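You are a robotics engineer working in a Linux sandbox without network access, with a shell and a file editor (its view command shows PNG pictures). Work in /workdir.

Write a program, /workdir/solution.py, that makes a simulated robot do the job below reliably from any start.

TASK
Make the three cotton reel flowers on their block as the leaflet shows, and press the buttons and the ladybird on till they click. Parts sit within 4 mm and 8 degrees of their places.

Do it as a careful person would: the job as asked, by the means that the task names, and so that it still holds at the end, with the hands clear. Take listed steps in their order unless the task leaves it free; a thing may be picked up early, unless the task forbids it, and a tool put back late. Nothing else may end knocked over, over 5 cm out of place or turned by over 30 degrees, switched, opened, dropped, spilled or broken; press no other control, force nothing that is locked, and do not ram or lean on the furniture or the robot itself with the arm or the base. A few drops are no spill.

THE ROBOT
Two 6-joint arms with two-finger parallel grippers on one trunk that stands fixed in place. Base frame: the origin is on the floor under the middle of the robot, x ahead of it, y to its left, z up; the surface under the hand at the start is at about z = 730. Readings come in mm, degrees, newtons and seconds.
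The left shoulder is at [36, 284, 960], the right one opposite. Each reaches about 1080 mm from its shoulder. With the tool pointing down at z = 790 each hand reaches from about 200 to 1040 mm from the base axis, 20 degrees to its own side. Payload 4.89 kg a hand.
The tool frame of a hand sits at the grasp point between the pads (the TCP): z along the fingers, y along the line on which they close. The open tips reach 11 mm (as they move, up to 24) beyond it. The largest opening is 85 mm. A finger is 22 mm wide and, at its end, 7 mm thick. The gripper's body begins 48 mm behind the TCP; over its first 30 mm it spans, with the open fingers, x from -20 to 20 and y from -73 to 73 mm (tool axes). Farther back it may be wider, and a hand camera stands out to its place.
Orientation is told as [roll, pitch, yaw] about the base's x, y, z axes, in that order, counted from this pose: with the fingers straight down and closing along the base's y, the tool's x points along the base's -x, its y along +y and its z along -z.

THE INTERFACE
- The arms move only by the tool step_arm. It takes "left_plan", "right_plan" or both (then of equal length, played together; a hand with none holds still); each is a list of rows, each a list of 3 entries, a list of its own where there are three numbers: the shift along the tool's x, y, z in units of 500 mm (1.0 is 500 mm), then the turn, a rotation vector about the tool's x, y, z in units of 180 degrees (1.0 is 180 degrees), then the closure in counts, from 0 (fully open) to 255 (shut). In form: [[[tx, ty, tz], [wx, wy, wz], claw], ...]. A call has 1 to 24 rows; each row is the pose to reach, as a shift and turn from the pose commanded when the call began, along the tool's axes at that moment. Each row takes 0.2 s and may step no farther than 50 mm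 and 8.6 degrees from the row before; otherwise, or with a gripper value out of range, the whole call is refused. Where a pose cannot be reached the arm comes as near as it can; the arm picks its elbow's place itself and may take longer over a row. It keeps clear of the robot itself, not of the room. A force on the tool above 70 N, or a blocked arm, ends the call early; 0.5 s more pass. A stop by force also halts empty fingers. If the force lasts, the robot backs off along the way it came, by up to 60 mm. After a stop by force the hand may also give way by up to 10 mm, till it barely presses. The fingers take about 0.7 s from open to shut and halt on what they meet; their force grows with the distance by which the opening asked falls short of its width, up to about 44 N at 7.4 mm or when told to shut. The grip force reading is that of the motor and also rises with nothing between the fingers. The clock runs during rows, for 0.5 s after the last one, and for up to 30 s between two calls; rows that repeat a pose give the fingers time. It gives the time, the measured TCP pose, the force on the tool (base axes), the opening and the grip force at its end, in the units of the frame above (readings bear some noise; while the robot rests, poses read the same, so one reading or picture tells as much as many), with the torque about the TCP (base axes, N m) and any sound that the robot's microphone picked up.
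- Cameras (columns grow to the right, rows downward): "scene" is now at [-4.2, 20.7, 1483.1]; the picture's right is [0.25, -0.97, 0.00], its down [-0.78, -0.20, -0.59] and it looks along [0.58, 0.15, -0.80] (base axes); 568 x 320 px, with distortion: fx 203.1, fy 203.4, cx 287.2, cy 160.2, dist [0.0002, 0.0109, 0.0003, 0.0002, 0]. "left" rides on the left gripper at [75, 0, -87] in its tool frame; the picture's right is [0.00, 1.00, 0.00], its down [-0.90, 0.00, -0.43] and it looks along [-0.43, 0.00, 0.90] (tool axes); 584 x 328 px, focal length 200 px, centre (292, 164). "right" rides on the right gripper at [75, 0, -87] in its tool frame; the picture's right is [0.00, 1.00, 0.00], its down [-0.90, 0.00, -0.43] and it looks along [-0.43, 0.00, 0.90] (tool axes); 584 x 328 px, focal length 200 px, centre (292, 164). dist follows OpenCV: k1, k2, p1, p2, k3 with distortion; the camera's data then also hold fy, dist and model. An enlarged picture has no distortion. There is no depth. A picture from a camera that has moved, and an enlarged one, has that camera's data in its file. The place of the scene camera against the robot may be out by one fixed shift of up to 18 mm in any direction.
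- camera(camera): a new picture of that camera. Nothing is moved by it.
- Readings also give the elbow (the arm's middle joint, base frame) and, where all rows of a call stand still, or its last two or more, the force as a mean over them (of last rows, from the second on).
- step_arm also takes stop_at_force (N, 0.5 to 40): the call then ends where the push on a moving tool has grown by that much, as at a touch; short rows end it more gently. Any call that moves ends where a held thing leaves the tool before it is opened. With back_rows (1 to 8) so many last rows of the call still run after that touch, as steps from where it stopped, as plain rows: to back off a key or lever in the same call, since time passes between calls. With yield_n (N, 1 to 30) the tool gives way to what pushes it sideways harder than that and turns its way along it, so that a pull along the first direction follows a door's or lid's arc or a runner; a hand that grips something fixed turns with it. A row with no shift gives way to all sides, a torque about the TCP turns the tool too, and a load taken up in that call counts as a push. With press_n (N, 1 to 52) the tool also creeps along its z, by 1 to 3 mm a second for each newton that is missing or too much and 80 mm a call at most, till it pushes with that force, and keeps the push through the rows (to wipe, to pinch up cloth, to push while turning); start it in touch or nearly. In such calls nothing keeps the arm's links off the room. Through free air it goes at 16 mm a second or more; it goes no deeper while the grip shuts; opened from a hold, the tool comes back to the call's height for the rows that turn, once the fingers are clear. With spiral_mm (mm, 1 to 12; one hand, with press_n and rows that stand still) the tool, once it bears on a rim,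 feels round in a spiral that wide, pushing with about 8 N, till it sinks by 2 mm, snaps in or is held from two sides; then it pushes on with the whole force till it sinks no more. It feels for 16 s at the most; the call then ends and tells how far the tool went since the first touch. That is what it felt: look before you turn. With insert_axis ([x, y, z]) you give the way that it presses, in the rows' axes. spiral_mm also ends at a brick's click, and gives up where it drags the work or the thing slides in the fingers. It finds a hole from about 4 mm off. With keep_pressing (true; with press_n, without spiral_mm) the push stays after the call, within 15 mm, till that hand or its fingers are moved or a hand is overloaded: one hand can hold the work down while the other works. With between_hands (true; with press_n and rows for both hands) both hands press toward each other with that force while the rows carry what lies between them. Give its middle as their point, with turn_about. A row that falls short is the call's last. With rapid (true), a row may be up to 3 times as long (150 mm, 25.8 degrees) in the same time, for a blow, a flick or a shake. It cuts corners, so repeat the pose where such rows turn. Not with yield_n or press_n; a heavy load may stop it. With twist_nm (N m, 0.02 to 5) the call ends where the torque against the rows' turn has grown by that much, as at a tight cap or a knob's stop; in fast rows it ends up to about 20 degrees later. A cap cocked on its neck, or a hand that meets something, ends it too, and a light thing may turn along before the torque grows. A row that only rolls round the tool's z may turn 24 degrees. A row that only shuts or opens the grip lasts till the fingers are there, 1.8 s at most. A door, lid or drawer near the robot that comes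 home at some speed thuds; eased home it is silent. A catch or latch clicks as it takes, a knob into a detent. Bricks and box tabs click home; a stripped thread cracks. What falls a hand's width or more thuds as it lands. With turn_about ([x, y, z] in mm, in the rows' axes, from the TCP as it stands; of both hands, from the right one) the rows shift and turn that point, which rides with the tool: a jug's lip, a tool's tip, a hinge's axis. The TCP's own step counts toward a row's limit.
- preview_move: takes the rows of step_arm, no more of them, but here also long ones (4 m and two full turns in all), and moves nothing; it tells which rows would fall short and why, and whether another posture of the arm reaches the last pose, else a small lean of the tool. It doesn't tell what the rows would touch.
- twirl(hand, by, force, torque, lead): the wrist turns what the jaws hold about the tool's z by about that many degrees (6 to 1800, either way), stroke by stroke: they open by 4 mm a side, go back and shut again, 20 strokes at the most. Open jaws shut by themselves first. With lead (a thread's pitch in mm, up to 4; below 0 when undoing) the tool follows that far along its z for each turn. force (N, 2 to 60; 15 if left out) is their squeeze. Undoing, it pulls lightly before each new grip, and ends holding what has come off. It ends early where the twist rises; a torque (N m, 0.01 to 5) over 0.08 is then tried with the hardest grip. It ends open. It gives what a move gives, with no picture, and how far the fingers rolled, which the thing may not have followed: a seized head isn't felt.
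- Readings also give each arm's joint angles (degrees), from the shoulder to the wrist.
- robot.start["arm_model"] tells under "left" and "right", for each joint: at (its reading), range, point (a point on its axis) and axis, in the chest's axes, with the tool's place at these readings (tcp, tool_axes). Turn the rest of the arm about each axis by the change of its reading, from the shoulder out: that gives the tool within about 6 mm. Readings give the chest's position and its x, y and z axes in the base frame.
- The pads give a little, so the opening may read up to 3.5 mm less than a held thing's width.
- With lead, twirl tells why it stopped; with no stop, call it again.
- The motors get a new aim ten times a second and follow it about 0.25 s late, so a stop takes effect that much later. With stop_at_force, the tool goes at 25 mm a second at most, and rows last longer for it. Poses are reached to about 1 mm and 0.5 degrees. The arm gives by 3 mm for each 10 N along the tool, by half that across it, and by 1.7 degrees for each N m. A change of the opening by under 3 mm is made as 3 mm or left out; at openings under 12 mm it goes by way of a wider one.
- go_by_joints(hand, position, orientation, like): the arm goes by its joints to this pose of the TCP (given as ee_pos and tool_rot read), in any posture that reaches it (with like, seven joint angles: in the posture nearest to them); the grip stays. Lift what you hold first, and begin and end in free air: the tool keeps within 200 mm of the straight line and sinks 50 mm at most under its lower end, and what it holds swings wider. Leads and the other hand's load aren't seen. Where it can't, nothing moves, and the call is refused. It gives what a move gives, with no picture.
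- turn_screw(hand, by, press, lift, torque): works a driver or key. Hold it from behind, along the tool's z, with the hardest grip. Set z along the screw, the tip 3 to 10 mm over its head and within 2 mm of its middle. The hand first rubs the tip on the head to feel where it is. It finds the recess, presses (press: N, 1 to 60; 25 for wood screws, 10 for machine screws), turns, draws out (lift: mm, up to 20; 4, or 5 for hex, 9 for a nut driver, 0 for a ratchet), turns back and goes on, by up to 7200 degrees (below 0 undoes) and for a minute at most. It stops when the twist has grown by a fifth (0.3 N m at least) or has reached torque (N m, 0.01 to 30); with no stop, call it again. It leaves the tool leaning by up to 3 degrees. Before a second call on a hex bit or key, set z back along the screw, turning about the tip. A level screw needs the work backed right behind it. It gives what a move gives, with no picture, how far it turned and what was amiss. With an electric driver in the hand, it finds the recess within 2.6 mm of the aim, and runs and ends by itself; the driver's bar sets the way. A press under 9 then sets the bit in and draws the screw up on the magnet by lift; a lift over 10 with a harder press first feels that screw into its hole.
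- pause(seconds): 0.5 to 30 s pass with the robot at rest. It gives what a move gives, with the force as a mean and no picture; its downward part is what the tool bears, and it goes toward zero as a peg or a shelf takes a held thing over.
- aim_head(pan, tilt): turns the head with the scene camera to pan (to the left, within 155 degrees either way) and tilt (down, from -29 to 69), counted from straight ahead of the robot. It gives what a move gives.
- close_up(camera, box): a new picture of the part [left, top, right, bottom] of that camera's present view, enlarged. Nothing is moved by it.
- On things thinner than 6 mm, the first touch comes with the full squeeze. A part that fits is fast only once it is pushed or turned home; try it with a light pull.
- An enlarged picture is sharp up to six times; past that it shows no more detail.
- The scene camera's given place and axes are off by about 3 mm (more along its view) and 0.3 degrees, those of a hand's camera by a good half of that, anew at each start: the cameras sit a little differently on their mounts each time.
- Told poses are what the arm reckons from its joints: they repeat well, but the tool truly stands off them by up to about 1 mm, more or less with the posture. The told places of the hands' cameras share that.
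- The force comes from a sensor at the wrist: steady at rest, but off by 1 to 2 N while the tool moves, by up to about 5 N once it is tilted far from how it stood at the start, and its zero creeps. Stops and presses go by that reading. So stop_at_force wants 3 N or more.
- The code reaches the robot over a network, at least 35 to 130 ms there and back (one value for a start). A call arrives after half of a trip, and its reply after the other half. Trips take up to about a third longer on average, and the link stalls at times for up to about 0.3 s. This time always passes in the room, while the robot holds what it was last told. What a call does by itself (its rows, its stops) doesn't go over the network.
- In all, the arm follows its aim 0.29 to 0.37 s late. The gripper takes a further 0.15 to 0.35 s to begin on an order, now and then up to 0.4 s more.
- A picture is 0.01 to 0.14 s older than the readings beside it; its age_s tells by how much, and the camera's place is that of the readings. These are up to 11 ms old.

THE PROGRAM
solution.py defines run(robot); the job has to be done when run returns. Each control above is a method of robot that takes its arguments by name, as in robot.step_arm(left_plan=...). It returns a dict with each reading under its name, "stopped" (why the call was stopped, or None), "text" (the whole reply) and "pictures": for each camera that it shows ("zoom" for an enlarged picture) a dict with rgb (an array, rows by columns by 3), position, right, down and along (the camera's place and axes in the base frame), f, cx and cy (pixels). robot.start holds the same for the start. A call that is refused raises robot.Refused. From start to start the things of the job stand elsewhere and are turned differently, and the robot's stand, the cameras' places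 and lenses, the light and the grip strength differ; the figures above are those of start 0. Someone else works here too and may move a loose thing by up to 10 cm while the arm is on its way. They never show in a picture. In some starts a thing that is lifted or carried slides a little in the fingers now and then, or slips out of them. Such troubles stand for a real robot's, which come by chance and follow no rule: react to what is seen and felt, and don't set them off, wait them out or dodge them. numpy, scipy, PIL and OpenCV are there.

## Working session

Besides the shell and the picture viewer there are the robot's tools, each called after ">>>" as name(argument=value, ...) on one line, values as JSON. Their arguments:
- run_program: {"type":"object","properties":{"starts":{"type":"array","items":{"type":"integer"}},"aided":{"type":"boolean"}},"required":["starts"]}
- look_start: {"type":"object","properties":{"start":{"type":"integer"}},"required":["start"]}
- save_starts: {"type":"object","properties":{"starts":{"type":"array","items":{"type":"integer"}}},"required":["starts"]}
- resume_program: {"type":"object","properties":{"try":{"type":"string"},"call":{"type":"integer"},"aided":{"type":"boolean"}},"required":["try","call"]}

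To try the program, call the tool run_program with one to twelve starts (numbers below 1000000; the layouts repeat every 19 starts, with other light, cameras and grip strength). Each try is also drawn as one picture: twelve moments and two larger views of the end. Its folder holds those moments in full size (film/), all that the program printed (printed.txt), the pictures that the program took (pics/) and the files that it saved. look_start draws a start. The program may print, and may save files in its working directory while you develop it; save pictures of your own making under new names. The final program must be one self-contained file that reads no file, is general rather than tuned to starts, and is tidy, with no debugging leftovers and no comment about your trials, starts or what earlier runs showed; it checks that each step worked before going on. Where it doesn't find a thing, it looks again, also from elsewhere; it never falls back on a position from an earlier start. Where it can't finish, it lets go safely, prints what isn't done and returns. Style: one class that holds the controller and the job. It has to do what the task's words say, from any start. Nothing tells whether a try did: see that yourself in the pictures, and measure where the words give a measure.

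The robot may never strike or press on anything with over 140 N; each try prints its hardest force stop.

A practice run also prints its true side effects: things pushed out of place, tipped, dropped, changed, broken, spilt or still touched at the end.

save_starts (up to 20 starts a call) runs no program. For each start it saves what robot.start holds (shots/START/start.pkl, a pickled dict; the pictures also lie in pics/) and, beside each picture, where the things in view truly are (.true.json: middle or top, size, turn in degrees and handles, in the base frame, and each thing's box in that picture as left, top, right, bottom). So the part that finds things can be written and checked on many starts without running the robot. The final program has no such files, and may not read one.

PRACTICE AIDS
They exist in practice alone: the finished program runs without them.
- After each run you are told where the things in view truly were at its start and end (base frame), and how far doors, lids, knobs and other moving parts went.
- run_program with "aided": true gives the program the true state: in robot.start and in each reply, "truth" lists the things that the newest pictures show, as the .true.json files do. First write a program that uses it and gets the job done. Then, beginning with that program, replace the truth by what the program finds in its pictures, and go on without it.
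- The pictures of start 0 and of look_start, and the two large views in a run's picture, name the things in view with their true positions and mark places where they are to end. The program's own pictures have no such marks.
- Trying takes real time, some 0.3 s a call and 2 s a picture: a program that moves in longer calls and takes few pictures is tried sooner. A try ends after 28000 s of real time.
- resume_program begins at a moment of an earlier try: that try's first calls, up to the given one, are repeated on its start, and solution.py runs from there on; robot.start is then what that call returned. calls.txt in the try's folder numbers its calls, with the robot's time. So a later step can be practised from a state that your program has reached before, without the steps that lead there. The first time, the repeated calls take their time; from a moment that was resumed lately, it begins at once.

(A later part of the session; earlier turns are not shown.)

```bash
cd /workdir && sed -n 1,480p src/c_job.py
```

```text
# ---------------------------------------------------------------- the controller and the job

class FlowerMaker:
    """Works with one hand at a time while the other is parked. A step that goes wrong raises RuntimeError."""

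    def __init__(self, robot):
        self.robot = robot
        self.state = robot.start
        self.shoulder = np.add(robot.start["arm_model"]["left"]["point"][0], robot.start["chest position"])
        self.cameras = {name: camera_of(picture) for name, picture in robot.start["pictures"].items()}
        self.mounts = {hand: np.eye(4) for hand in SIDES}
        self.scene_shift = np.zeros(3)
        self.casts = {}
        self.hand, self.opening = "left", WIDE
        self.table, self.doubt, self.wall_margin = 730.0, 25.0, 0.0
        self.block = self.leaflet = None
        self.boards, self.rack, self.standing, self.things = [], [], [], []
        self.parts = leaflet_steps()
        self.part = self.parts[0]
        self.held = None

    # ------------------------------------------------------------ reach and room

    def tcp(self):
        pose = shift(*self.state[self.hand + "_ee_pos"])
        pose[:3, :3] = Rotation.from_euler("xyz", self.state[self.hand + "_tool_rot"], degrees=True).as_matrix()
        return pose @ DOWN

    def arm(self, hand, pose):
        """The arm's posture at a tool pose: wrist roll, stretch and points on its links; None if it has none."""
        mirror = np.array([1.0, SIDES[hand], 1.0])
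        x, _, z, point = pose[:3].T * mirror
        wrist = point - WRIST * z
        offset = wrist - self.shoulder
        if norm(offset[:2]) < 200:
            return None
        heading = np.arctan2(offset[1], offset[0]) + np.arcsin(134 / norm(offset[:2]))
        ahead = np.array([np.cos(heading), np.sin(heading), 0])
        across = np.array([-ahead[1], ahead[0], 0])
        link = unit(np.cross(z, across))
        knuckle = wrist - 100 * link
        out, up = (knuckle - self.shoulder) @ ahead, knuckle[2] - self.shoulder[2]
        stretch = np.hypot(out, up)
        if not 140 < stretch < 813 or abs(z @ across) > 0.9:
            return None
        rise = np.arctan2(up, out) + np.arccos((425 ** 2 + stretch ** 2 - 392 ** 2) / (850 * stretch))
        elbow = self.shoulder + 425 * (np.cos(rise) * ahead + np.sin(rise) * UP)
        links = np.vstack([np.linspace(elbow, knuckle + 134 * across, 5),
                           [knuckle + 67 * across, knuckle - 20 * link, wrist + 20 * link, wrist - 20 * z]])
        roll = np.degrees(np.arctan2(np.cross(link, x) @ z, -link @ x)) * SIDES[hand]
        return Record(roll=roll, stretch=stretch, links=links * mirror)

    def obstacles(self, floor=0.0):
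        """All that the arm keeps clear of, as prisms; a floor fills the room up to that height over the table."""
        table, leaflet = self.table, self.leaflet
        prisms = [prism(leaflet, table + floor, 5000),
                  prism(leaflet @ shift(x=FAR_WALL + 100), WALL_TOP, self.wall_margin, 100, 2000),
                  prism(leaflet @ shift(y=LEFT_WALL + 100), WALL_TOP, self.wall_margin, 2000, 100)]
        prisms += [prism(leaflet @ shift(x=96 + 5.6 * k), table + 22.1 * (k + 1), 0, 96 - 5.6 * k, 210) for k in range(12)]
        prisms += [prism(board, table + BOARD_HEIGHT, 0, 140, 100) for board in self.boards]
        prisms += self.rack + [thing.prism for thing in self.standing + self.things]
        if self.block is not None:
            prisms.append(prism(self.block, self.block[2, 3], 0, *BLOCK[:2]))
            for part in self.parts:
                if part.placed:
                    seat = self.block @ part.seat
                    prisms.append(prism(seat, seat[2, 3] + part.shape.height, part.shape.radius))
        return np.array(prisms) + self.doubt * np.eye(8)[6]

    def tall(self, obstacles):
        """The obstacles that nothing can be laid on."""
        return obstacles[obstacles[:, 7] > self.table + BOARD_HEIGHT + 1]

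    def clearance(self, hand, pose, spheres, obstacles):
        """The least gap between the obstacles and the arm with these spheres at a tool pose; -inf if it can't get there."""
        arm = self.arm(hand, pose)
        if arm is None or abs(arm.roll) > 174:
            return -np.inf
        points = np.vstack([carry(pose, spheres[:, :3]), arm.links])
        return (gaps(points, obstacles) - np.r_[spheres[:, 3], np.full(len(arm.links), 65)]).min()

    def bulk(self):
        """The working hand as spheres in the tool's frame: with the part that it holds, or else at any opening."""
        if self.held is None:
            return ANY_OPENING
        shape = self.held.part.shape
        count = int(shape.height / shape.radius / 2) + 1
        centres = carry(inverse(self.held.grip), np.outer((np.arange(count) + 0.5) * shape.height / count, UP))
        return np.r_[hand_spheres(self.held.width), np.c_[centres, np.full(count, np.hypot(shape.radius, shape.height / count / 2))]]

    def awkwardness(self, hand, pose):
        """A cost that grows toward the limits of the arm; inf too near them."""
        arm = self.arm(hand, pose)
        if arm is None or not 150 < arm.stretch < 803 or abs(arm.roll) > 168:
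            return np.inf
        return (arm.roll / 120) ** 4 + max(220 - arm.stretch, arm.stretch - 760, 0) / 20

    def strain(self, hand, pose, opening, obstacles, back):
        """The cost of working at a pose that is reached from so far back; inf where there is no room."""
        if pose[2, 2] > -0.28:
            return np.inf
        spheres, ends = hand_spheres(opening), (pose, shift(*back) @ pose)
        room = self.clearance(hand, shift(z=9) @ pose, spheres, obstacles)
        touch = self.clearance(hand, pose, spheres, obstacles) if room > 0 else -np.inf
        walls = obstacles[obstacles[:, 7] >= WALL_TOP]
        if touch < -1.5 or any(self.clearance(hand, end, ANY_OPENING, walls) < 14 for end in ends):
            return np.inf
        return (4 - 4 * touch) * (touch < 0.2) + 0.5 * max(10 - room, 0) + max(self.awkwardness(hand, end) for end in ends)

    # ------------------------------------------------------------ moving

    def line(self, start, end, stride=45.0):
        """Poses from one to another in steps that a row may take, turning the way the wrist is free to."""
        (tilt, yaw), (last_tilt, last_yaw) = split(start @ DOWN), split(end @ DOWN)
        spin, tip = wrap(last_yaw - yaw), last_tilt - tilt
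        first, last = self.arm(self.hand, start), self.arm(self.hand, end)
        if first and last:
            spin += 360 * round((last.roll - first.roll - spin) / 360)
        angle = np.hypot(spin, norm(tip)) + 0.5 * min(abs(spin), norm(tip))
        count = int(max(norm(end[:3, 3] - start[:3, 3]) / stride, angle / 8)) + 1
        return [shift(*(start + t * (end - start))[:3, 3]) @ turn(*tilt + t * tip) @ turn(z=yaw + t * spin) @ DOWN
                for t in np.arange(1, count + 1) / count]

    def rows(self, base, poses):
        claw, rows, last = round(255 * (1 - self.opening / WIDE)), [], np.zeros(3)
        for pose in poses:
            step = inverse(base) @ pose
            short = rotvec(step)
            last = min((short, short - 360 * unit(short)), key=lambda vector: norm(vector - last))
            rows.append([list(step[:3, 3] / 500), list(last / 180), claw])
        return {self.hand + "_plan": rows}

    def follow(self, poses, **options):
        """Runs through poses; False if something stopped the arm."""
        base = self.tcp()
        for first in range(0, len(poses), 20):
            chunk = poses[first:first + 20]
            self.state = self.robot.step_arm(**self.rows(base, chunk), **options)
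            sounds = self.state["text"].partition("heard:")[2].partition("\n")[0]
            if "snap" in sounds or "click" in sounds:
                self.part.loose = False
            if self.held and self.state[self.hand + "_opening"] < 0.7 * self.held.reading:
                self.held = None
                self.part.placed = norm((self.tcp() - self.block @ self.part.seat)[:2, 3]) < 35  # it may be on its seat
                raise RuntimeError("it slipped out of the fingers")
            if self.state["stopped"]:
                return False
            base = chunk[-1]
        return True

    def move(self, goal, stride=45.0, **options):
        return self.follow(self.line(self.tcp(), goal, stride) + [goal], **options)

    def feel(self, goal, stride=4.0, force=5.0):
        """Moves slowly and stops at a touch; gives how far it stayed from the goal."""
        self.move(goal, stride, stop_at_force=force)
        return norm(goal[:3, 3] - self.tcp()[:3, 3])

    def press(self, poses, force, **options):
        """Runs through poses while pushing straight down."""
        self.follow(poses, press_n=force, insert_axis=list(-self.tcp()[2, :3]), **options)

    def line_up(self, goal):
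        """Creeps onto a pose that is near."""
        self.move(goal, 5.0)
        for _ in range(4):
            error = goal[:3, 3] - self.tcp()[:3, 3]
            if norm(error[:2]) < 0.3:
                break
            self.follow([shift(*0.7 * error) @ self.tcp()] * 2)

    def set_opening(self, opening):
        self.opening = opening
        self.follow([self.tcp()] * 2)

    def clear_poses(self, start, end, obstacles):
        """The poses of a straight way, up to the first that lacks room. A held part gets room to slide down."""
        bulk, sag = self.bulk(), shift(z=-15 if self.held else 0)
        poses = [start] + self.line(start, end, 20)
        return list(itertools.takewhile(lambda pose: self.clearance(self.hand, sag @ pose, bulk, obstacles) > 12, poses))

    def crossing(self, start, goal, obstacles):
        """The corners of the lowest clear way up, across and down."""
        for height in np.arange(min(start[2, 3], goal[2, 3]), 1250, 20):
            way = [shift(z=max(height - pose[2, 3], 0)) @ pose for pose in (start, goal)]
            if len(self.clear_poses(*way, obstacles)) > len(self.line(*way, 20)):
                return way + [goal]
        return None

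    def skimming(self, start, goal):
        """The corners of a low way toward a higher goal, as far as it is clear, so that a part has not far to fall."""
        obstacles, options = self.obstacles(floor=30), [(-3.0, [start])]
        for lift in np.arange(0, min(goal[2, 3] - start[2, 3] - 30, 70), 10):
            first = shift(z=lift) @ start
            poses = self.clear_poses(first, shift(z=first[2, 3] - goal[2, 3]) @ goal, obstacles)[:-2]
            options += [(lift / 8 - norm((last - first)[:2, 3]) / 20, [start, first, last]) for last in poses[-1:]]
        return ranked(options)[0][1]

    def route(self, goal):
        """The poses of a clear way to a goal that the robot says it can take, or None."""
        start, obstacles = self.tcp(), self.obstacles(floor=30 if self.held else 55)
        detour = tool((470, 200 * SIDES[self.hand], 1090), 0)
        for first, stops in [(self.skimming(start, goal), [goal])] * bool(self.held) + [([start], [goal]), ([start], [detour, goal])]:
            legs = [self.crossing(a, b, obstacles) for a, b in zip(first[-1:] + stops, stops)]
            if all(legs):
                corners = first + sum(legs, [])
                poses = [pose for a, b in zip(corners, corners[1:]) if not np.allclose(a, b) for pose in self.line(a, b) + [b]]
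                if self.allowed(poses + [goal]):
                    return poses + [goal]
        return None

    def allowed(self, poses):
        try:
            reply = self.robot.preview_move(**self.rows(self.tcp(), poses[::-max(len(poses) // 24 + 1, 2)][::-1]))
        except self.robot.Refused:
            return False
        return "fall short" not in reply["text"]

    def travel(self, goal):
        """Goes to a pose round all obstacles, and feels its way down among the things; False if there is no way."""
        poses = self.route(goal)
        if poses is None:
            return False
        places = np.array([pose[:3, 3] for pose in [self.tcp()] + poses])
        steps, hanging = np.diff(places, axis=0), self.held.part.shape.height if self.held else 0
        sinking = (steps[:, 2] < -1 - 0.3 * norm(steps)) & (places[1:, 2] - hanging < self.table + HEADROOM)
        first = sinking.argmax() if sinking.any() else len(poses)
        fast, slow = poses[:first], poses[first:]
        arrived = self.follow(fast + fast[-1:]) and self.follow(slow, stop_at_force=15)
        if not arrived or norm(self.tcp()[:3, 3] - goal[:3, 3]) > 15:
            self.wall_margin += 15
            raise RuntimeError("the arm was held up on its way")
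        return True

    def back_out(self, least):
        """Feels its way straight up, by so much or as much more as leaves the fingers room to open and shut."""
        start, obstacles = self.tcp(), self.obstacles()
        rises = (z for z in np.arange(least, 250, 5) if self.clearance(self.hand, shift(z=z) @ start, ANY_OPENING, obstacles) > 8)
        self.feel(shift(z=next(rises, least)) @ start, 5.0, 10.0)

    def park(self):
        """Takes the working hand up and back, out of the other's way and of the head camera's view."""
        goal = tool((300, 290 * SIDES[self.hand], 1400), 0)
        if norm(self.tcp()[:3, 3] - goal[:3, 3]) < 10 or self.leaflet is not None and self.travel(goal):
            return
        x, y, z = self.tcp()[:3, 3]
        if z < 980:
            self.feel(shift(z=980 - z) @ self.tcp(), 5.0, 15.0)
        self.move(tool((min(x, 500), np.clip(y, -350, 350), 1150), 0))
        self.move(goal)

    def use(self, hand):
        if hand != self.hand:
            self.park()
            self.hand, self.opening = hand, WIDE

    # ------------------------------------------------------------ looking

    def view(self, point=None, half=None, camera=None):
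        """A view from the working hand: the whole one, or one enlarged to so many mm round a point."""
        camera = camera or self.hand
        lens = self.cameras[camera]
        if camera in SIDES:
            lens.pose = self.tcp() @ MOUNT @ self.mounts[camera]
        if point is None:
            view = make_view(self.robot.camera(camera=camera)["pictures"][camera])
        else:
            size = self.robot.start["pictures"][camera]["rgb"].shape[1::-1]
            reach = np.array([1.78, 1]) * half * lens.focal / max(depth_of(lens, point), 50)
            centre = np.clip(project(lens, point), 0, size)
            box = np.clip([centre - reach, centre + reach], 0, size).ravel().tolist()
            view = make_view(self.robot.close_up(camera=camera, box=box)["pictures"]["zoom"])
        if camera in SIDES:
            view.pose[:3, 3] = self.tcp()[:3, 3] - view.pose[:3, :3] @ inverse(MOUNT)[:3, 3]
            view.pose = view.pose @ self.mounts[camera]
        else:
            view.pose[:3, 3] += self.scene_shift
        view.tint -= self.casts.get(camera, 0)
        return view

    def balance(self, camera, views):
        cast = colour_cast(views)
        self.casts[camera] = self.casts.get(camera, 0) + cast
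        for view in views:
            view.tint -= cast

    def viewpoints(self, point, spots, liking):
        """Sets of clear tool poses that have a point at these spots, or as much farther off as is needed."""
        obstacles, bulk = self.obstacles(), self.bulk()
        screens = obstacles[(norm(obstacles[:, :2] - point[:2]) > 20) | (obstacles[:, 7] < point[2])]
        leans = [upright(self.tcp() @ DOWN) @ DOWN @ turn(y=lean) for lean in (0, 25, -20)]
        options = []
        for number, first in enumerate(leans if liking is None else [liking] + leans[:1]):
            for spin, scale in itertools.product(range(-150, 181, 30), (1, 1.25, 1.55, 1.9, 2.3, 2.8)):
                aim = shift(*point) @ turn(z=spin) @ shift(*-first[:3, 3]) @ first
                poses = [aim @ shift(*-CAMERA_PLACE - (spot - CAMERA_PLACE) * scale) for spot in spots]
                if all(self.clearance(self.hand, pose, bulk, obstacles) > 14 for pose in poses):
                    sights = [np.linspace(point, carry(pose, CAMERA_PLACE), 25)[4:] for pose in poses]
                    hidden = sum(gaps(sight, screens).min() < 6 for sight in sights)
                    cost = 3 * scale + abs(spin) / 100 + 2 * bool(number) + 2 * hidden
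                    options.append((cost + max(self.awkwardness(self.hand, pose) for pose in poses), poses))
        return [poses for _, poses in ranked(options)]

    def visit(self, point, spots, liking=None):
        """Takes the hand to places from which its camera sees a point, and yields at each."""
        seen, self.opening = 0, self.opening if self.held else WIDE
        for poses in self.viewpoints(point, spots, liking)[:8]:
            for pose in sorted(poses, key=lambda p: norm(p[:3, 3] - self.tcp()[:3, 3])):
                if not self.travel(pose):
                    break
                seen += 1
                yield
            if seen >= len(spots):
                return

    def look(self, point, spots, shots, liking=None):
        """For each of the shots (a middle and a half width), views from several places round a point; None if there
        are no such places. It looks with the hand that holds a part, or else with whichever can get there."""
        hands = sorted(SIDES, key=lambda name: (130 - point[1]) * SIDES[name] - 300 * (name == self.hand))
        for hand in [self.hand] if self.held else hands:
            self.use(hand)
            views = [[self.view(*shot) for shot in shots] for _ in self.visit(point, spots, liking)]
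            if len(views) >= 2:
                return list(zip(*views))
        return None

    def overview(self):
        """The table from above, put together from views of the head camera."""
        self.park()
        tiles = [self.view(np.array([540, y, self.table]), 240, "scene") for y in (560, 280, 0, -260)]
        if "scene" not in self.casts:
            self.balance("scene", tiles)
        return mosaic(tiles, self.table)

    def distant_leaves(self, view):
        found = clumps(view, "green", self.table + BLOCK_HEIGHT, table_mask(view, self.leaflet))
        return [leaf for leaf in found if 45 < leaf.area < 220 and max(leaf.box[1]) < 35]

    def on_block(self, clump):
        if self.block is None or clump.colour == "green":
            return False
        return (abs(carry(inverse(self.block), at_height(clump.view, clump.pixel, self.block[2, 3] + 8))) < BLOCK).all()

    def loose_things(self, view, only=None):
        """The coloured things that a view shows on the table and the block, apart from the parts that are fitted.
        Things of only one colour are also found close to the fitted parts of other colours."""
        free, things = table_mask(view, self.leaflet), []
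        for part in self.parts:
            if part.placed and only in (None, part.shape.colour):
                radius = part.shape.radius + 9
                blank(free, view, carry(self.block @ part.seat, lathe([(radius, -4), (radius, part.shape.height + 4)])))
        for colour, raised in itertools.product([only] if only else HUES, (False, True)):
            floor = self.table + BLOCK_HEIGHT * raised
            for clump in clumps(view, colour, floor + 14, free, 4.0):
                leaf = colour == "green" and max(clump.box[1]) < 50
                if clump.vivid > 0.19 and clump.area > 120 and not leaf and self.on_block(clump) == raised:
                    things.append(size_up(clump, floor))
        return things

    def spot_block(self, view):
        """Notes roughly where a distant view shows the block, if that is not where it was."""
        block, count = match_leaves(self.distant_leaves(view), self.block)
        if count > 5.5 and (self.block is None or norm(carry(block, LEAVES) - carry(self.block, LEAVES)).max() > 8):
            self.block = block

    def survey(self, view=None):
        """Notes where the block and the loose things are now."""
        view = view or self.overview()
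        self.spot_block(view)
        self.things = self.loose_things(view)

    def map_room(self):
        """Finds the leaflet, which also tells where the walls are, the two boards and the rack of stems."""
        view = self.overview()
        self.leaflet = find_leaflet(view, self.table)
        self.boards = find_boards(view, self.leaflet)
        self.survey(view)
        self.standing = [thing for thing in self.things if thing.foot is not None]
        feet = [thing.foot - self.leaflet[:3, 3] for thing in self.standing]
        self.rack = [prism(shift(*foot) @ self.leaflet, self.table + RACK_HEIGHT, 4, 15, 32) for foot in feet]

    def find_block(self, views, slack=5.0):
        """Measures the block by its leaves in close views; False if they don't show within so far of their places."""
        leaves = [leaf for view in views for leaf in whole_leaves(view, self.table + BLOCK_HEIGHT)]
        pairs = pair_leaves(leaves, self.block, slack)
        if len(pairs) < max(3, 0.7 * len(leaves)):
            return False

        def moved(by):
            return self.block @ shift(*by[:2]) @ turn(z=by[2])

        block = moved(least_squares(lambda by: np.r_[leaf_misses(pairs, moved(by)), 0.05 * by], np.zeros(3),
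                                    loss="soft_l1", f_scale=0.3).x)
        if np.median(abs(leaf_misses(pairs, block))) > 0.8:
            return False
        self.block = block
        return True

    def track_block(self, views):
        """Measures the block in close views, after a look from higher up if it isn't where it was."""
        if self.find_block(views):
            return True
        for _ in self.visit(self.block[:3, 3] + 130 * UP, OVERHEAD):
            self.spot_block(self.view())
        return self.find_block(views, 12.0)

    def view_seat(self, part, height, liking=None):
        """Yields close views of what reaches so high over a part's seat, each time from elsewhere, and tracks the block."""
        for spots in (PAST, ASIDE, ASIDE * (1, -1, 1), PAST):
            top = carry(self.block @ part.seat, height * UP)
            views = self.look(top, spots, [(top - 25 * UP, 50), (self.block[:3, 3], 135)], liking)
            if views and (self.track_block(views[1]) or part.guide) and norm(carry(self.block @ part.seat, height * UP) - top) < 10:
                yield views[0]

    def calibrate(self, hand):
        """Finds how a hand's camera sits on its mount from views of the block; False if they disagree."""
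        self.use(hand)
        centre, side, views = self.block[:3, 3], SIDES[hand], []
        for yaw, lean in ((0, -25), (0, 0), (-60 * side, 25), (-100 * side, 0), (100 * side, 0), (120 * side, 25)):
            for pose in (tool(centre, yaw * share, lean) @ shift(z=-far) for far in (110, 170) for share in (1, 0.6)):
                clear = self.clearance(self.hand, pose, ANY_OPENING, self.obstacles()) > 14
                if clear and self.awkwardness(self.hand, pose) < 3 and self.travel(pose):
                    views.append(self.view(centre, 120))
                    break
        if len(views) < 3:
            return False
        self.balance(self.hand, views)
        leaves = [whole_leaves(view, centre[2]) for view in views]
        block, count = max(map(match_leaves, leaves), key=lambda match: match[1])
        pairs = pair_leaves(sum(leaves, []), block, 12) if count > 5 else []
        if len(pairs) < 15:
            return False
        told = [view.pose for view in views]

        def misfit(x):
            for view, pose in zip(views, told):
                view.pose = pose @ shift(*x[:3]) @ turn(*x[3:6])
            return np.r_[leaf_misses(pairs, block @ shift(*x[6:9]) @ turn(z=x[9])), 0.1 * x[:3], x[3:6], 0.3 * x[8]]

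        x = least_squares(misfit, np.zeros(10), loss="soft_l1", f_scale=0.3).x
        if np.percentile(abs(misfit(x)), 85) > 0.6:
            return False
        self.mounts[self.hand] = self.mounts[self.hand] @ shift(*x[:3]) @ turn(*x[3:6])
        self.block = block @ shift(*x[6:9]) @ turn(z=x[9])
        self.table = self.block[2, 3] - BLOCK_HEIGHT
        return True

    def align_scene(self):
        """Finds the shift of the head camera that lays its view of the leaves on the measured block; False if none does."""
        leaves = self.distant_leaves(self.overview())
        block, count = match_leaves(leaves)
        if count < 5.5:
            return False
        pairs, view = pair_leaves(leaves, block, 5), leaves[0].view
        told = view.pose

        def misfit(by):
            view.pose = shift(*by) @ told
            return np.r_[leaf_misses(pairs, self.block), 0.05 * by]

        by = least_squares(misfit, np.zeros(3), loss="soft_l1").x
        if norm(by) > 35:
            return False
        self.scene_shift, self.doubt = self.scene_shift + by, 0.0
        return True

    def sweep(self):
        """Yields wide views of the whole table from the hand cameras."""
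        for y, x in itertools.product((0, -260, -420, 260, 480), (-200, -20)):
            point = carry(self.leaflet, (x, y, 0))
            self.use("left" if point[1] > 130 else "right")
            for _ in self.visit(point + 130 * UP, OVERHEAD):
                yield self.view()

    def prepare(self):
        """Finds the block and tunes all three cameras on it."""
        self.use("right")
        for _ in range(3):
            self.map_room()
```

```bash
cd /workdir && sed -n 481,990p src/c_job.py
```

```text
            for view in self.sweep() if self.block is None else ():
                self.spot_block(view)
                if self.block is not None:
                    break
            if self.block is not None and self.calibrate("right") and self.calibrate("left") and self.align_scene():
                self.map_room()
                return
        raise RuntimeError("the block was not found")

    # ------------------------------------------------------------ finding a part

    def sightings(self, shape):
        """Yields the things that may be a part: from memory, from a new survey, then from the hand cameras."""
        def likeliest(things, count, limit):
            for cost, thing in ranked((unlikeness(thing, shape), thing) for thing in things)[:count]:
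                if cost < limit and all(norm(thing.middle - other) > 25 for other in tried):
                    tried.append(thing.middle)
                    yield thing

        tried = []
        yield from likeliest(self.things, 1, 1.4)
        tried, overview = [], self.overview()
        self.survey(overview)
        yield from likeliest(self.things, 3, 1.4)
        for view in itertools.chain([overview], self.sweep()):
            yield from likeliest(self.loose_things(view, shape.colour), 3, 1.8)
        yield from likeliest(self.loose_things(overview, shape.colour), 3, np.inf)

    def examine(self, shape, near):
        """The pose of a loose part of this shape near a point, or None. It looks again if that is not quite where it is."""
        far, half, close = (1.4, 100, 30) if shape.kind == "stem" else (1.0, shape.radius + 26, 20)
        fits = []
        for _ in range(3):
            found = self.look(near, CAMERA_PLACE + far * (AROUND - CAMERA_PLACE), [(near, half)])
            if found is None:
                break
            views = found[0]
            if shape.kind == "stem":
                pose, quality = trace_stem(shape, views, near, self.table)
            else:
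                for view in views:
                    screen(view, self.block, [part for part in self.parts if part.placed], shape, near)
                pose, quality = search(shape, views, near)
            if pose is None:
                break
            offset, near = norm(middle_of(shape, pose) - near), middle_of(shape, pose)
            if not -5 < near[2] - self.table < 130 or offset > 130:
                break
            if quality > 0.3:
                fits.append((quality + 0.2 * (offset < close), pose, views))
            if offset < close:
                break
        if not fits:
            return None
        _, pose, views = max(fits, key=lambda fit: fit[0])
        if shape.kind != "stem" and norm(split(pose)[0]) < (9 if shape.radius < 15 else 4):
            level = shift(*middle_of(shape, pose)) @ turn(z=split(pose)[1]) @ shift(z=-shape.height / 2)
            pose = refine(shape, level, views, 1.2, (20, 20, 20, 0.01, 0.01, 60))[0]
        return pose

    def locate(self, part):
        """The pose of a loose part; everything else on the table is noted anew as an obstacle."""
        for sighting in self.sightings(part.shape):
            pose = self.examine(part.shape, sighting.middle)
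            if pose is not None:
                self.survey()
                middle = middle_of(part.shape, pose)
                self.things = [thing for thing in self.things if thing.colour != sighting.colour or not covers(thing, middle)]
                self.standing = [thing for thing in self.standing if norm((thing.foot - middle)[:2]) > 20]
                return pose
        raise RuntimeError("it was not found")

    # ------------------------------------------------------------ choosing a grip

    def pickings(self, hand, part, pose, holds):
        """The ways to grip a part where it lies, best first: each with its cost, the part's pose and the grip."""
        shape, obstacles, options, senses = part.shape, self.obstacles(), [], [pose]
        if shape.kind == "reel":  # either end may go on top
            senses = [p for p in (pose, pose @ shift(z=shape.height) @ turn(y=180)) if p[2, 2] > -0.5]
        for sense in senses:
            level = np.degrees(np.arctan2(sense[2, 1], sense[2, 0])) if abs(sense[2, 2]) < 0.99 else 0
            back = shape.standoff * way_out(sense)
            any_spin = level + np.arange(0, 360, 11.25)
            for choice, spin in ((h, s) for h in holds for s in (any_spin if h.spins is None else h.spins)):
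                grip = turn(z=spin) @ choice.pose
                tcp = sense @ grip
                if abs(tcp[2, 1]) > 0.6:
                    continue
                cost, opening = min((more + self.strain(hand, tcp, choice.width + spare, obstacles, back), choice.width + spare)
                                    for spare, more in ((14, 0), (7, 3)))
                cost += choice.cost + 5 * abs(tcp[2, 1])
                cost += 8 * sum(norm((tcp - old)[:3, 3]) < 15 and abs(tcp[:3, 1] @ old[:3, 1]) > 0.95 for old in part.tried)
                if shape.kind == "ladybird":  # it sits still between the pads by its flanks, or head on
                    cost += np.interp(abs(wrap(spin, 180)), (0, 11, 34, 45, 56, 67.5, 79), (2, 9, 9, 5, 4, 0, 4))
                options.append((cost, Record(pose=sense, grip=grip, width=choice.width, slack=choice.slack, opening=opening)))
        return ranked(options)

    def placings(self, hand, part, grip, width):
        """The poses on its seat that a part can be given with this grip, best first."""
        obstacles, seat = self.obstacles(), self.block @ part.seat
        poses = [seat @ turn(z=spin) for spin in np.arange(0, 359, part.shape.period or 15)]
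        return ranked((self.strain(hand, pose @ grip, width + 12, obstacles, (part.entry + 30) * UP), pose) for pose in poses)

    def direct_ways(self, hand, part, pose):
        """The grips with which a hand can take a part from a pose straight to its seat, best first."""
        options = []
        for cost, way in self.pickings(hand, part, pose, part.shape.holds)[:40]:
            options += [(cost + more, way) for more, _ in self.placings(hand, part, way.grip, way.width)[:1]]
            if len(options) >= 8:
                break
        return ranked(options)

    def free_spots(self, part):
        """A few flat places with room round them, near the block, from which a hand can take a part to its seat."""
        spots = [carry(self.leaflet, (x, y, 0)) for x in range(-280, -50, 30) for y in range(-130, 131, 26)]
        spots += [carry(board, (x, y, BOARD_HEIGHT)) for board in self.boards for x in range(-100, 101, 25) for y in (-55, 0, 55)]
        options = [(norm(spot - self.block[:3, 3]) - 4 * min(room, 90), spot)
                   for spot, room in zip(spots, gaps(np.array(spots), self.tall(self.obstacles()))) if room > 45]
        handy = (spot for _, spot in ranked(options)[:24:2] if any(self.direct_ways(hand, part, shift(*spot)) for hand in SIDES))
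        return list(itertools.islice(handy, 4))

    def restings(self, hand, shape, way, spots, tilt):
        """The poses in which a part in this grip can be let go at these spots, tipped by so much, best first."""
        axis, obstacles, options = way.grip[:3, 1] * tilt, self.obstacles(), []
        rest = max((turn(*axis), turn(*-axis)), key=lambda pose: -(pose @ way.grip)[2, 2])
        rest = shift(*-middle_of(shape, rest)[:2], -min(carry(rest, piece.points)[:, 2].min() for piece in shape.solids)) @ rest
        for goal in (shift(*spot) @ turn(z=yaw) @ rest for spot in spots for yaw in range(0, 360, 45)):
            cost = self.strain(hand, goal @ way.grip, way.width + 12, obstacles, shape.standoff * UP)
            cost += max(-SIDES[hand] * carry(goal @ way.grip, (0, 0, -WRIST))[1] - 150, 0) / 50  # near the other arm
            if cost < 8 and gaps(spine_of(shape, goal), self.tall(obstacles)).min() > 28:
                options.append((cost, goal))
        return [goal for _, goal in ranked(options)]

    def staging_ways(self, part, pose):
        """Yields hands and grips, each with the poses at which a part can then be set down where there is more room:
        upright, or so that it falls upright, or else as it lies."""
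        shape, spots, now = part.shape, self.free_spots(part), norm(split(pose)[0])
        holds = shape.holds + shape.turning
        groups = [[choice for choice in holds if abs(choice.lean) == lean] for lean in {abs(choice.lean) for choice in holds}]
        ways = ranked((cost + 2 * (hand != self.hand), (hand, way)) for hand in SIDES for group in groups
                      for cost, way in self.pickings(hand, part, pose, group)[:4])
        for tilt in [90] if shape.kind == "stem" else [*range(0, min(int(now), 80) + 1, 10), now]:
            options = ((hand, way, self.restings(hand, shape, way, spots, tilt)[:8]) for _, (hand, way) in ways)
            yield from itertools.islice((option for option in options if option[2]), 12)

    def rollings(self, hand, part, pose):
        """The series of strokes with which a hand can roll a part on its side to where it has more room, best first."""
        shape, obstacles, options = part.shape, self.obstacles(), []
        if shape.kind == "flower" or abs(pose[2, 2]) > 0.5:
            return []
        spine, across = spine_of(shape, pose), unit(np.cross(UP, pose[:3, 2]))
        for away in (across, -across):
            cramps = [np.maximum(shape.radius - 1 - gaps(spine + far * away, obstacles), 0).sum() for far in range(42)]
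            for count, (_, _, gained) in enumerate(rolling_strokes(spine[0], shape.radius, away, 1), 1):
                grips = self.pickings(hand, part, shift(*(gained - 3) * away) @ pose, shape.holds + shape.turning)
                if not grips:
                    continue
                for (number, centre), side in itertools.product(list(enumerate(spine))[2:-3], (1, -1)):
                    strokes = rolling_strokes(centre, shape.radius, away, side)[:count]
                    ends = shift(*4 * away) @ strokes[0][0], strokes[-1][1]
                    strain = max(self.strain(hand, shift(z=2) @ end, 0, obstacles, 40 * UP) for end in ends)
                    options.append((sum(cramps[:int(gained)]) / 10 + grips[0][0] + strain + abs(number - 6.5) / 2, strokes))
        return [strokes for _, strokes in ranked(options)]

    def draggings(self, hand, part, pose):
        """The strokes with which a hand can drag a flat part by its top to where it has more room, best first."""
        shape, obstacles, options = part.shape, self.obstacles(), []
        if shape.height > 2 * shape.radius:
            return []
        points = carry(pose, np.vstack([piece.points for piece in shape.solids]))
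        foot = np.r_[middle_of(shape, pose)[:2], points[:, 2].min()]
        for away, far in itertools.product(lathe([(1, 0)], 16), (18, 30, 45)):
            room = gaps(foot + np.outer(range(far), away), obstacles[obstacles[:, 7] > foot[2] + 4])
            touch, slide = foot + max(shape.radius - shape.height, 0) * away, shift(*far * away)
            touch[2] = points[(points[:, 2] - 3 * norm((points - touch)[:, :2])).argmax(), 2]
            starts = [fingertips_on(touch, away, side, lean) for lean in (30, 45, 60) for side in (1, -1)]
            starts = ranked((max(self.strain(hand, shift(z=3) @ end, 0, obstacles, 40 * UP) for end in (start, slide @ start)), start)
                            for start in starts)
            if starts and room.min() > min(room[0], shape.radius) - 2:
                falls = gaps(carry(slide, [foot + 3 * away]), obstacles)[0] > 1.5
                for cost, _ in self.pickings(hand, part, slide @ pose, shape.holds + shape.turning)[:1]:
                    options += [(cost + more + far / 10 + 8 * falls, [(start, slide @ start, far)]) for more, start in starts[:2]]
        return [strokes for _, strokes in ranked(options)]

    # ------------------------------------------------------------ handling

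    def grip(self, part, way):
        """Closes the fingers on a part where it lies; gives the way back out, or None if the hand can't get there."""
        shape, pose = part.shape, way.pose
        back = shift(*(shape.standoff + part.entry * part.placed) * way_out(pose))
        self.opening = way.opening
        if self.route(pose @ way.grip) is None or not self.travel(back @ pose @ way.grip):
            return None
        part.tried.append(pose @ way.grip)
        view = self.view(middle_of(shape, pose), max(shape.radius, shape.height / 2) + 12)
        seen, share = refine(shape, pose, [view], 2.0, (0.3, 0.3, 0.2, 0.1, 0.1, 1))
        if share < 0.25:
            raise RuntimeError("it has been moved")
        if self.feel(seen @ way.grip) > (6 if shape.kind == "reel" else 2.5):
            raise RuntimeError("the fingers met something on their way down")
        self.set_opening(0)
        reading = self.state[self.hand + "_opening"]
        if abs(reading - way.width) > way.slack:
            raise RuntimeError("the fingers did not close on it")
        self.held = Record(part=part, grip=inverse(seen) @ self.tcp(), width=way.width, reading=reading, origin=seen)
        return back

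    def pick(self, part, way):
        """Grips a part and lifts it; False if the hand can't get there."""
        back = self.grip(part, way)
        if back is not None and self.feel(back @ self.tcp(), 5.0, 15.0) > 5:
            raise RuntimeError("it is stuck")
        return back is not None

    def let_go(self, rise):
        width, self.held = self.held.width, None
        self.set_opening(min(width + 12, WIDE))
        self.back_out(rise)

    def pull(self, strokes):
        """Rolls or drags a part along under the tips of the shut fingers; False if the hand can't get there."""
        self.opening = 0
        if self.route(strokes[0][0]) is None or not self.travel(shift(z=40) @ strokes[0][0]):
            return False
        for start, end, _ in strokes:
            self.line_up(shift(z=6) @ start)
            self.feel(shift(z=-6) @ start, 1.5, 4.0)
            if self.tcp()[2, 3] > start[2, 3] + 4:
                break
            self.press([self.tcp()] * 4 + self.line(self.tcp(), end @ inverse(start) @ self.tcp(), 2.5), 6)
            self.move(shift(z=8) @ self.tcp(), 2.0)
        self.back_out(20)
        return True

    def feel_round(self):
        """Searches in a spiral for the hole or peg that the held part has just missed."""
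        self.press([self.tcp()] * 2, 5, spiral_mm=5)

    def set_down(self, goals):
        """Lowers the held part toward the first of these poses in reach till it touches down, and lets go."""
        shape, grip = self.held.part.shape, self.held.grip
        for goal in goals:
            if self.route(goal @ grip) and self.travel(shift(z=shape.standoff) @ goal @ grip):
                self.line_up(shift(z=0.5 * shape.standoff) @ goal @ grip)
                break
        self.feel(shift(z=self.table - 10 - (self.tcp() @ inverse(grip))[2, 3]) @ self.tcp(), 3.0)
        pose = self.tcp() @ inverse(grip)
        if shape.kind == "stem" and pose[2, 2] > 0.9 and pose[2, 3] > self.table + STEM_FOOT + 10:
            self.feel_round()
        self.let_go(shape.standoff)

    def check_grip(self):
        """Measures how the part lies in the fingers."""
        shape, pose = self.held.part.shape, self.tcp() @ inverse(self.held.grip)
        view = self.view(middle_of(shape, pose), max(shape.radius, shape.height / 4) + 14)
        seen, share = fit_held(shape, pose, self.held.grip, view)
        if share < 0.3:
            raise RuntimeError("it sits askew in the fingers")
        self.held.grip = inverse(seen) @ self.tcp()

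    def inspect(self, part, views):
        """The pose of a part on its seat, as these views show it, and how well it suits them."""
        seat, shape = self.block @ part.seat, part.shape
        spins = (0, -shape.period / 3, shape.period / 3) if shape.kind == "flower" else (0,)
        spread = (4, 4, 2, 2, 2, 20 if shape.period else 0.01)
        return max((refine(shape, seat @ turn(z=spin), views, 6.0, spread) for spin in spins), key=lambda fit: fit[1])

    def find_mouth(self, part):
        """Measures where the held part starts to engage: the top of its pin or peg, or the rim of its hole."""
        options = self.placings(self.hand, part, self.held.grip, self.held.width)
        if not options:
            raise RuntimeError("this grip leaves no room at its seat")
        for views in self.view_seat(part, part.entry, options[0][1] @ self.held.grip):
            if not part.guide:
                return carry(self.block @ part.seat, part.entry * UP)
            guide, share = self.inspect(part.guide, views)
            if share > 0.3:
                return carry(guide, carry(inverse(part.guide.seat) @ part.seat, part.entry * UP))
        if part.guide:
            part.guide.done = False
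        raise RuntimeError("its seat was not found")

    def lower(self, part, seat, mouth, offset):
        """Threads the held part on, aiming so far beside the mouth, and takes it down to its seat; False if it missed."""
        aside, engaged = shift(*(mouth - seat[:3, 3])[:2]), min(0.6 * part.entry, 12)

        def at(height):
            return shift(*offset) @ aside @ shift(z=height) @ seat @ self.held.grip

        def height():
            return (self.tcp() - at(0))[2, 3]

        self.line_up(at(part.entry + 4))
        self.feel(at(part.entry - engaged), 1.5, 4.0)
        if height() > part.entry - 0.55 * engaged and not part.guide and not from_side(self.held.grip):
            self.feel_round()  # only where neither the part nor what it goes on would give way
        if height() > part.entry - 0.55 * engaged:
            self.move(at(part.entry + 6), 3.0)
            return False
        self.held.grip = inverse(aside @ shift(z=height()) @ seat) @ self.tcp()
        if part.shape.kind != "ladybird" and height() > 2:
            self.feel(shift(z=max(height() - 20, 0.4 * height())) @ seat @ self.held.grip, 3.0)
        return True

    def hover(self, part, mouth):
        """Holds the part upright just above its mouth, measured anew in the fingers; gives its pose on the seat."""
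        for _ in range(3):
            for _, seat in self.placings(self.hand, part, self.held.grip, self.held.width)[:6]:
                above = shift(*mouth - seat[:3, 3] + 18 * UP) @ seat @ self.held.grip
                if self.route(seat @ self.held.grip) and self.travel(above):
                    break
            else:
                raise RuntimeError("there is no way to its seat")
            self.check_grip()
            if norm(split(self.tcp() @ inverse(self.held.grip))[0]) < 5:
                return seat
        raise RuntimeError("it sits askew in the fingers")

    def insert(self, part):
        """Takes the held part to its pin, peg or hole and threads it on; gives its pose on the seat."""
        row = [np.array([x, 0, 0]) for x in (0, 1.2, -1.2, 2.4, -2.4, 3.6, -3.6)]
        ring = [1.3 * np.array([np.cos(a), np.sin(a), 0]) for a in np.radians([60, 240, 120, 300])]
        for offsets in (row[:1], row, row[:1] + ring):
            mouth = self.find_mouth(part)
            seat = self.hover(part, mouth)
            facing_tool = upright(self.tcp() @ DOWN)[:3, :3]
            if any(self.lower(part, seat, mouth, facing_tool @ offset) for offset in offsets):
                return seat
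        raise RuntimeError("it did not go on")

    def settle(self, part, seat):
        """Pushes the held part down on its seat and lets go. The ladybird would turn between the pads under a push,
        so it is left on its peg for the fingertips."""
        part.placed = True
        if part.shape.kind != "ladybird":
            for force in (5, 10, 16):
                if self.feel(shift(z=-2) @ seat @ self.held.grip, 4.0, force) < 4.5 or part.loose:
                    break
            self.press_home(part)
        self.let_go(part.entry + 25)

    def press_home(self, part):
        """Pushes harder and harder on a button or the ladybird till it has clicked."""
        for force in (10, 18, 28, 38, 50):
            if part.loose:
                self.press([self.tcp()] * 6, force)

    def tamp(self, part, pose):
        """Presses a part home with the tips of the shut fingers."""
        top, obstacles = carry(pose, (0, 0, part.shape.height + fingertip(0))), self.obstacles()
        self.opening = 0
        poses = [tool(top, yaw) for yaw in range(0, 360, 30)]
        for _, goal in ranked((self.strain(self.hand, shift(z=8) @ p, 0, obstacles, 30 * UP), p) for p in poses)[:4]:
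            if self.travel(shift(z=25) @ goal):
                self.feel(shift(z=-4) @ goal, 2.0)
                self.press_home(part)
                part.loose = False
                self.back_out(25)
                return

    # ------------------------------------------------------------ the job

    def fetch(self, part, pose):
        """Takes a part from where it lies to its seat; False if no grip allows that."""
        ways = [(cost + 2 * (hand != self.hand), (hand, way)) for hand in SIDES for cost, way in self.direct_ways(hand, part, pose)]
        for _, (hand, way) in ranked(ways):
            self.use(hand)
            if self.pick(part, way):
                self.settle(part, self.insert(part))
                return True
        return False

    def restage(self, part, pose):
        """Sets a part down where, and as, it is easier to take; False if no grip allows that."""
        for hand, way, goals in self.staging_ways(part, pose):
            self.use(hand)
            if self.route(way.pose @ way.grip) and any(self.route(goal @ way.grip) for goal in goals) and self.pick(part, way):
                self.set_down(goals)
                self.survey()
                return True
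        return False

    def work_free(self, part, pose):
        """Rolls or drags a part out of a tight place; False if no hand can get at it."""
        for plans, hand in itertools.product((self.rollings, self.draggings), sorted(SIDES, key=self.hand.__ne__)):
            for strokes in plans(hand, part, pose)[:6]:
                self.use(hand)
                if self.pull(strokes):
                    part.tried.clear()
                    self.survey()
                    return True
        return False

    def fit(self, part):
        """One try at taking a part from where it lies to its seat, or else to a better place to take it from."""
        pose = self.locate(part)
        if norm((pose - self.block @ part.seat)[:2, 3]) < 6:
            part.placed = True
            return
        failures = sum(norm(old[:3, 3] - middle_of(part.shape, pose)) < 35 for old in part.tried)
        if failures >= 3 and self.work_free(part, pose):
            return
        for _ in range(3):
            if self.fetch(part, pose) or self.restage(part, pose) or self.work_free(part, pose):
                return
            for thing in self.things:  # give up some of the margin round the other loose things
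                thing.prism[6:] = thing.prism[6] - 3, thing.prism[7] - 3
        raise RuntimeError("no hand can take it")

    def measure(self, part):
        """Where a part is on its seat and where it should be, or None if it isn't there. A button turns with its flower."""
        shape, looks = part.shape, 0
        for looks, views in enumerate(self.view_seat(part, shape.height), 1):
            seat, (pose, share) = self.block @ part.seat, self.inspect(part, views)
            if share > 0.3:
                marker = part.guide if shape.kind == "button" else part
                yaw = split(pose if marker is part else self.inspect(marker, views)[0])[1]
                twist = wrap(yaw - split(seat)[1], marker.shape.period) if marker.shape.period else 0
                return pose, shift(*seat[:3, 3]) @ turn(z=split(pose)[1] - twist)
            if looks == 2:
                break
        if not looks:
            raise RuntimeError("its seat could not be seen")
        return None

    def trim(self, part, pose, goal):
        """Takes hold of a part on its seat and sets it straight."""
        if part.shape.kind == "button":
            pose = upright(pose)
        part.placed = False
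        ways = self.pickings(self.hand, part, pose, part.shape.holds)
        part.placed = True
        for _, way in ways[:4]:
            if self.grip(part, way) is not None:
                self.check_grip()
                self.line_up(shift(z=pose[2, 3] - goal[2, 3]) @ goal @ self.held.grip)
                self.settle(part, goal)
                return

    def check(self, part):
        """Looks at a fitted part, and either passes it, corrects it or takes it for lost."""
        found = self.measure(part)
        if found is None:
            for other in self.parts[self.parts.index(part):]:
                if np.allclose(other.seat[:2, 3], part.seat[:2, 3]):
                    other.placed = other.done = False
                    other.loose = other.shape.kind in CLICKING
            raise RuntimeError("it is not on its seat")
        pose, goal = found
        ends = np.outer((0, part.shape.height), UP)
        offset = norm(carry(pose, ends) - carry(goal, ends + SNAP_TRAVEL * part.loose * UP)).max()
        angle = norm(rotvec(inverse(goal) @ pose))
        fast = part.shape.kind == "ladybird" and not part.loose
        if (offset > 2.4 or angle > 5) and not fast and part.trims < 3:
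            part.trims += 1
            self.trim(part, pose, goal)
        elif part.loose:
            self.tamp(part, pose)
        else:
            part.done, part.askew = True, offset > 4 or angle > 8

    def recover(self):
        """Puts down what the hand holds, gets clear and looks at the table anew."""
        if self.held and self.held.part.placed:
            self.let_go(self.held.part.entry + 25)
        elif self.held:
            shape, spots = self.part.shape, self.free_spots(self.part)
            goals = [] if shape.kind == "stem" else self.restings(self.hand, shape, self.held, spots, 0)[:6]
            self.set_down(goals + [self.held.origin])
        elif self.tcp()[2, 3] < self.table + 1.5 * HEADROOM:
            self.set_opening(self.opening or min(self.state[self.hand + "_opening"] + 7, WIDE))
            self.back_out(40)
        self.survey()

    def attempt(self, name, step, *arguments):
        """Runs a step; False, after saying why, if it went wrong."""
        try:
            step(*arguments)
        except Exception as trouble:  # whatever it is, the hands still have to be got clear
            print(f"{name}: {trouble}")
            return False
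        return True

    def work_through(self):
        """Fits and checks the parts in their order, going back to any that has come off; False if one won't go."""
        while not all(part.done for part in self.parts):
            part = self.part = next(part for part in self.parts if not part.done)
            part.tries += 1
            if part.tries > 12:
                return False
            if not self.attempt(part.name, self.check if part.placed else self.fit, part):
                if not any(self.attempt("getting clear", self.recover) for _ in range(3)):
                    return False
        return True

    def build(self):
        if self.attempt("getting ready", self.prepare) and self.work_through():
            for part in self.parts[-len(FLOWERS):]:  # a last look at each finished flower
                part.done = False
            self.work_through()
        if self.held:
            self.attempt("letting go", self.set_down, [])
        self.attempt("parking", self.park)
        undone = [part.name for part in self.parts if part.askew or not part.done]
        print("Not done: " + ", ".join(undone) if undone else "All three flowers and the ladybird are in place.")


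def run(robot):
    FlowerMaker(robot).build()
```

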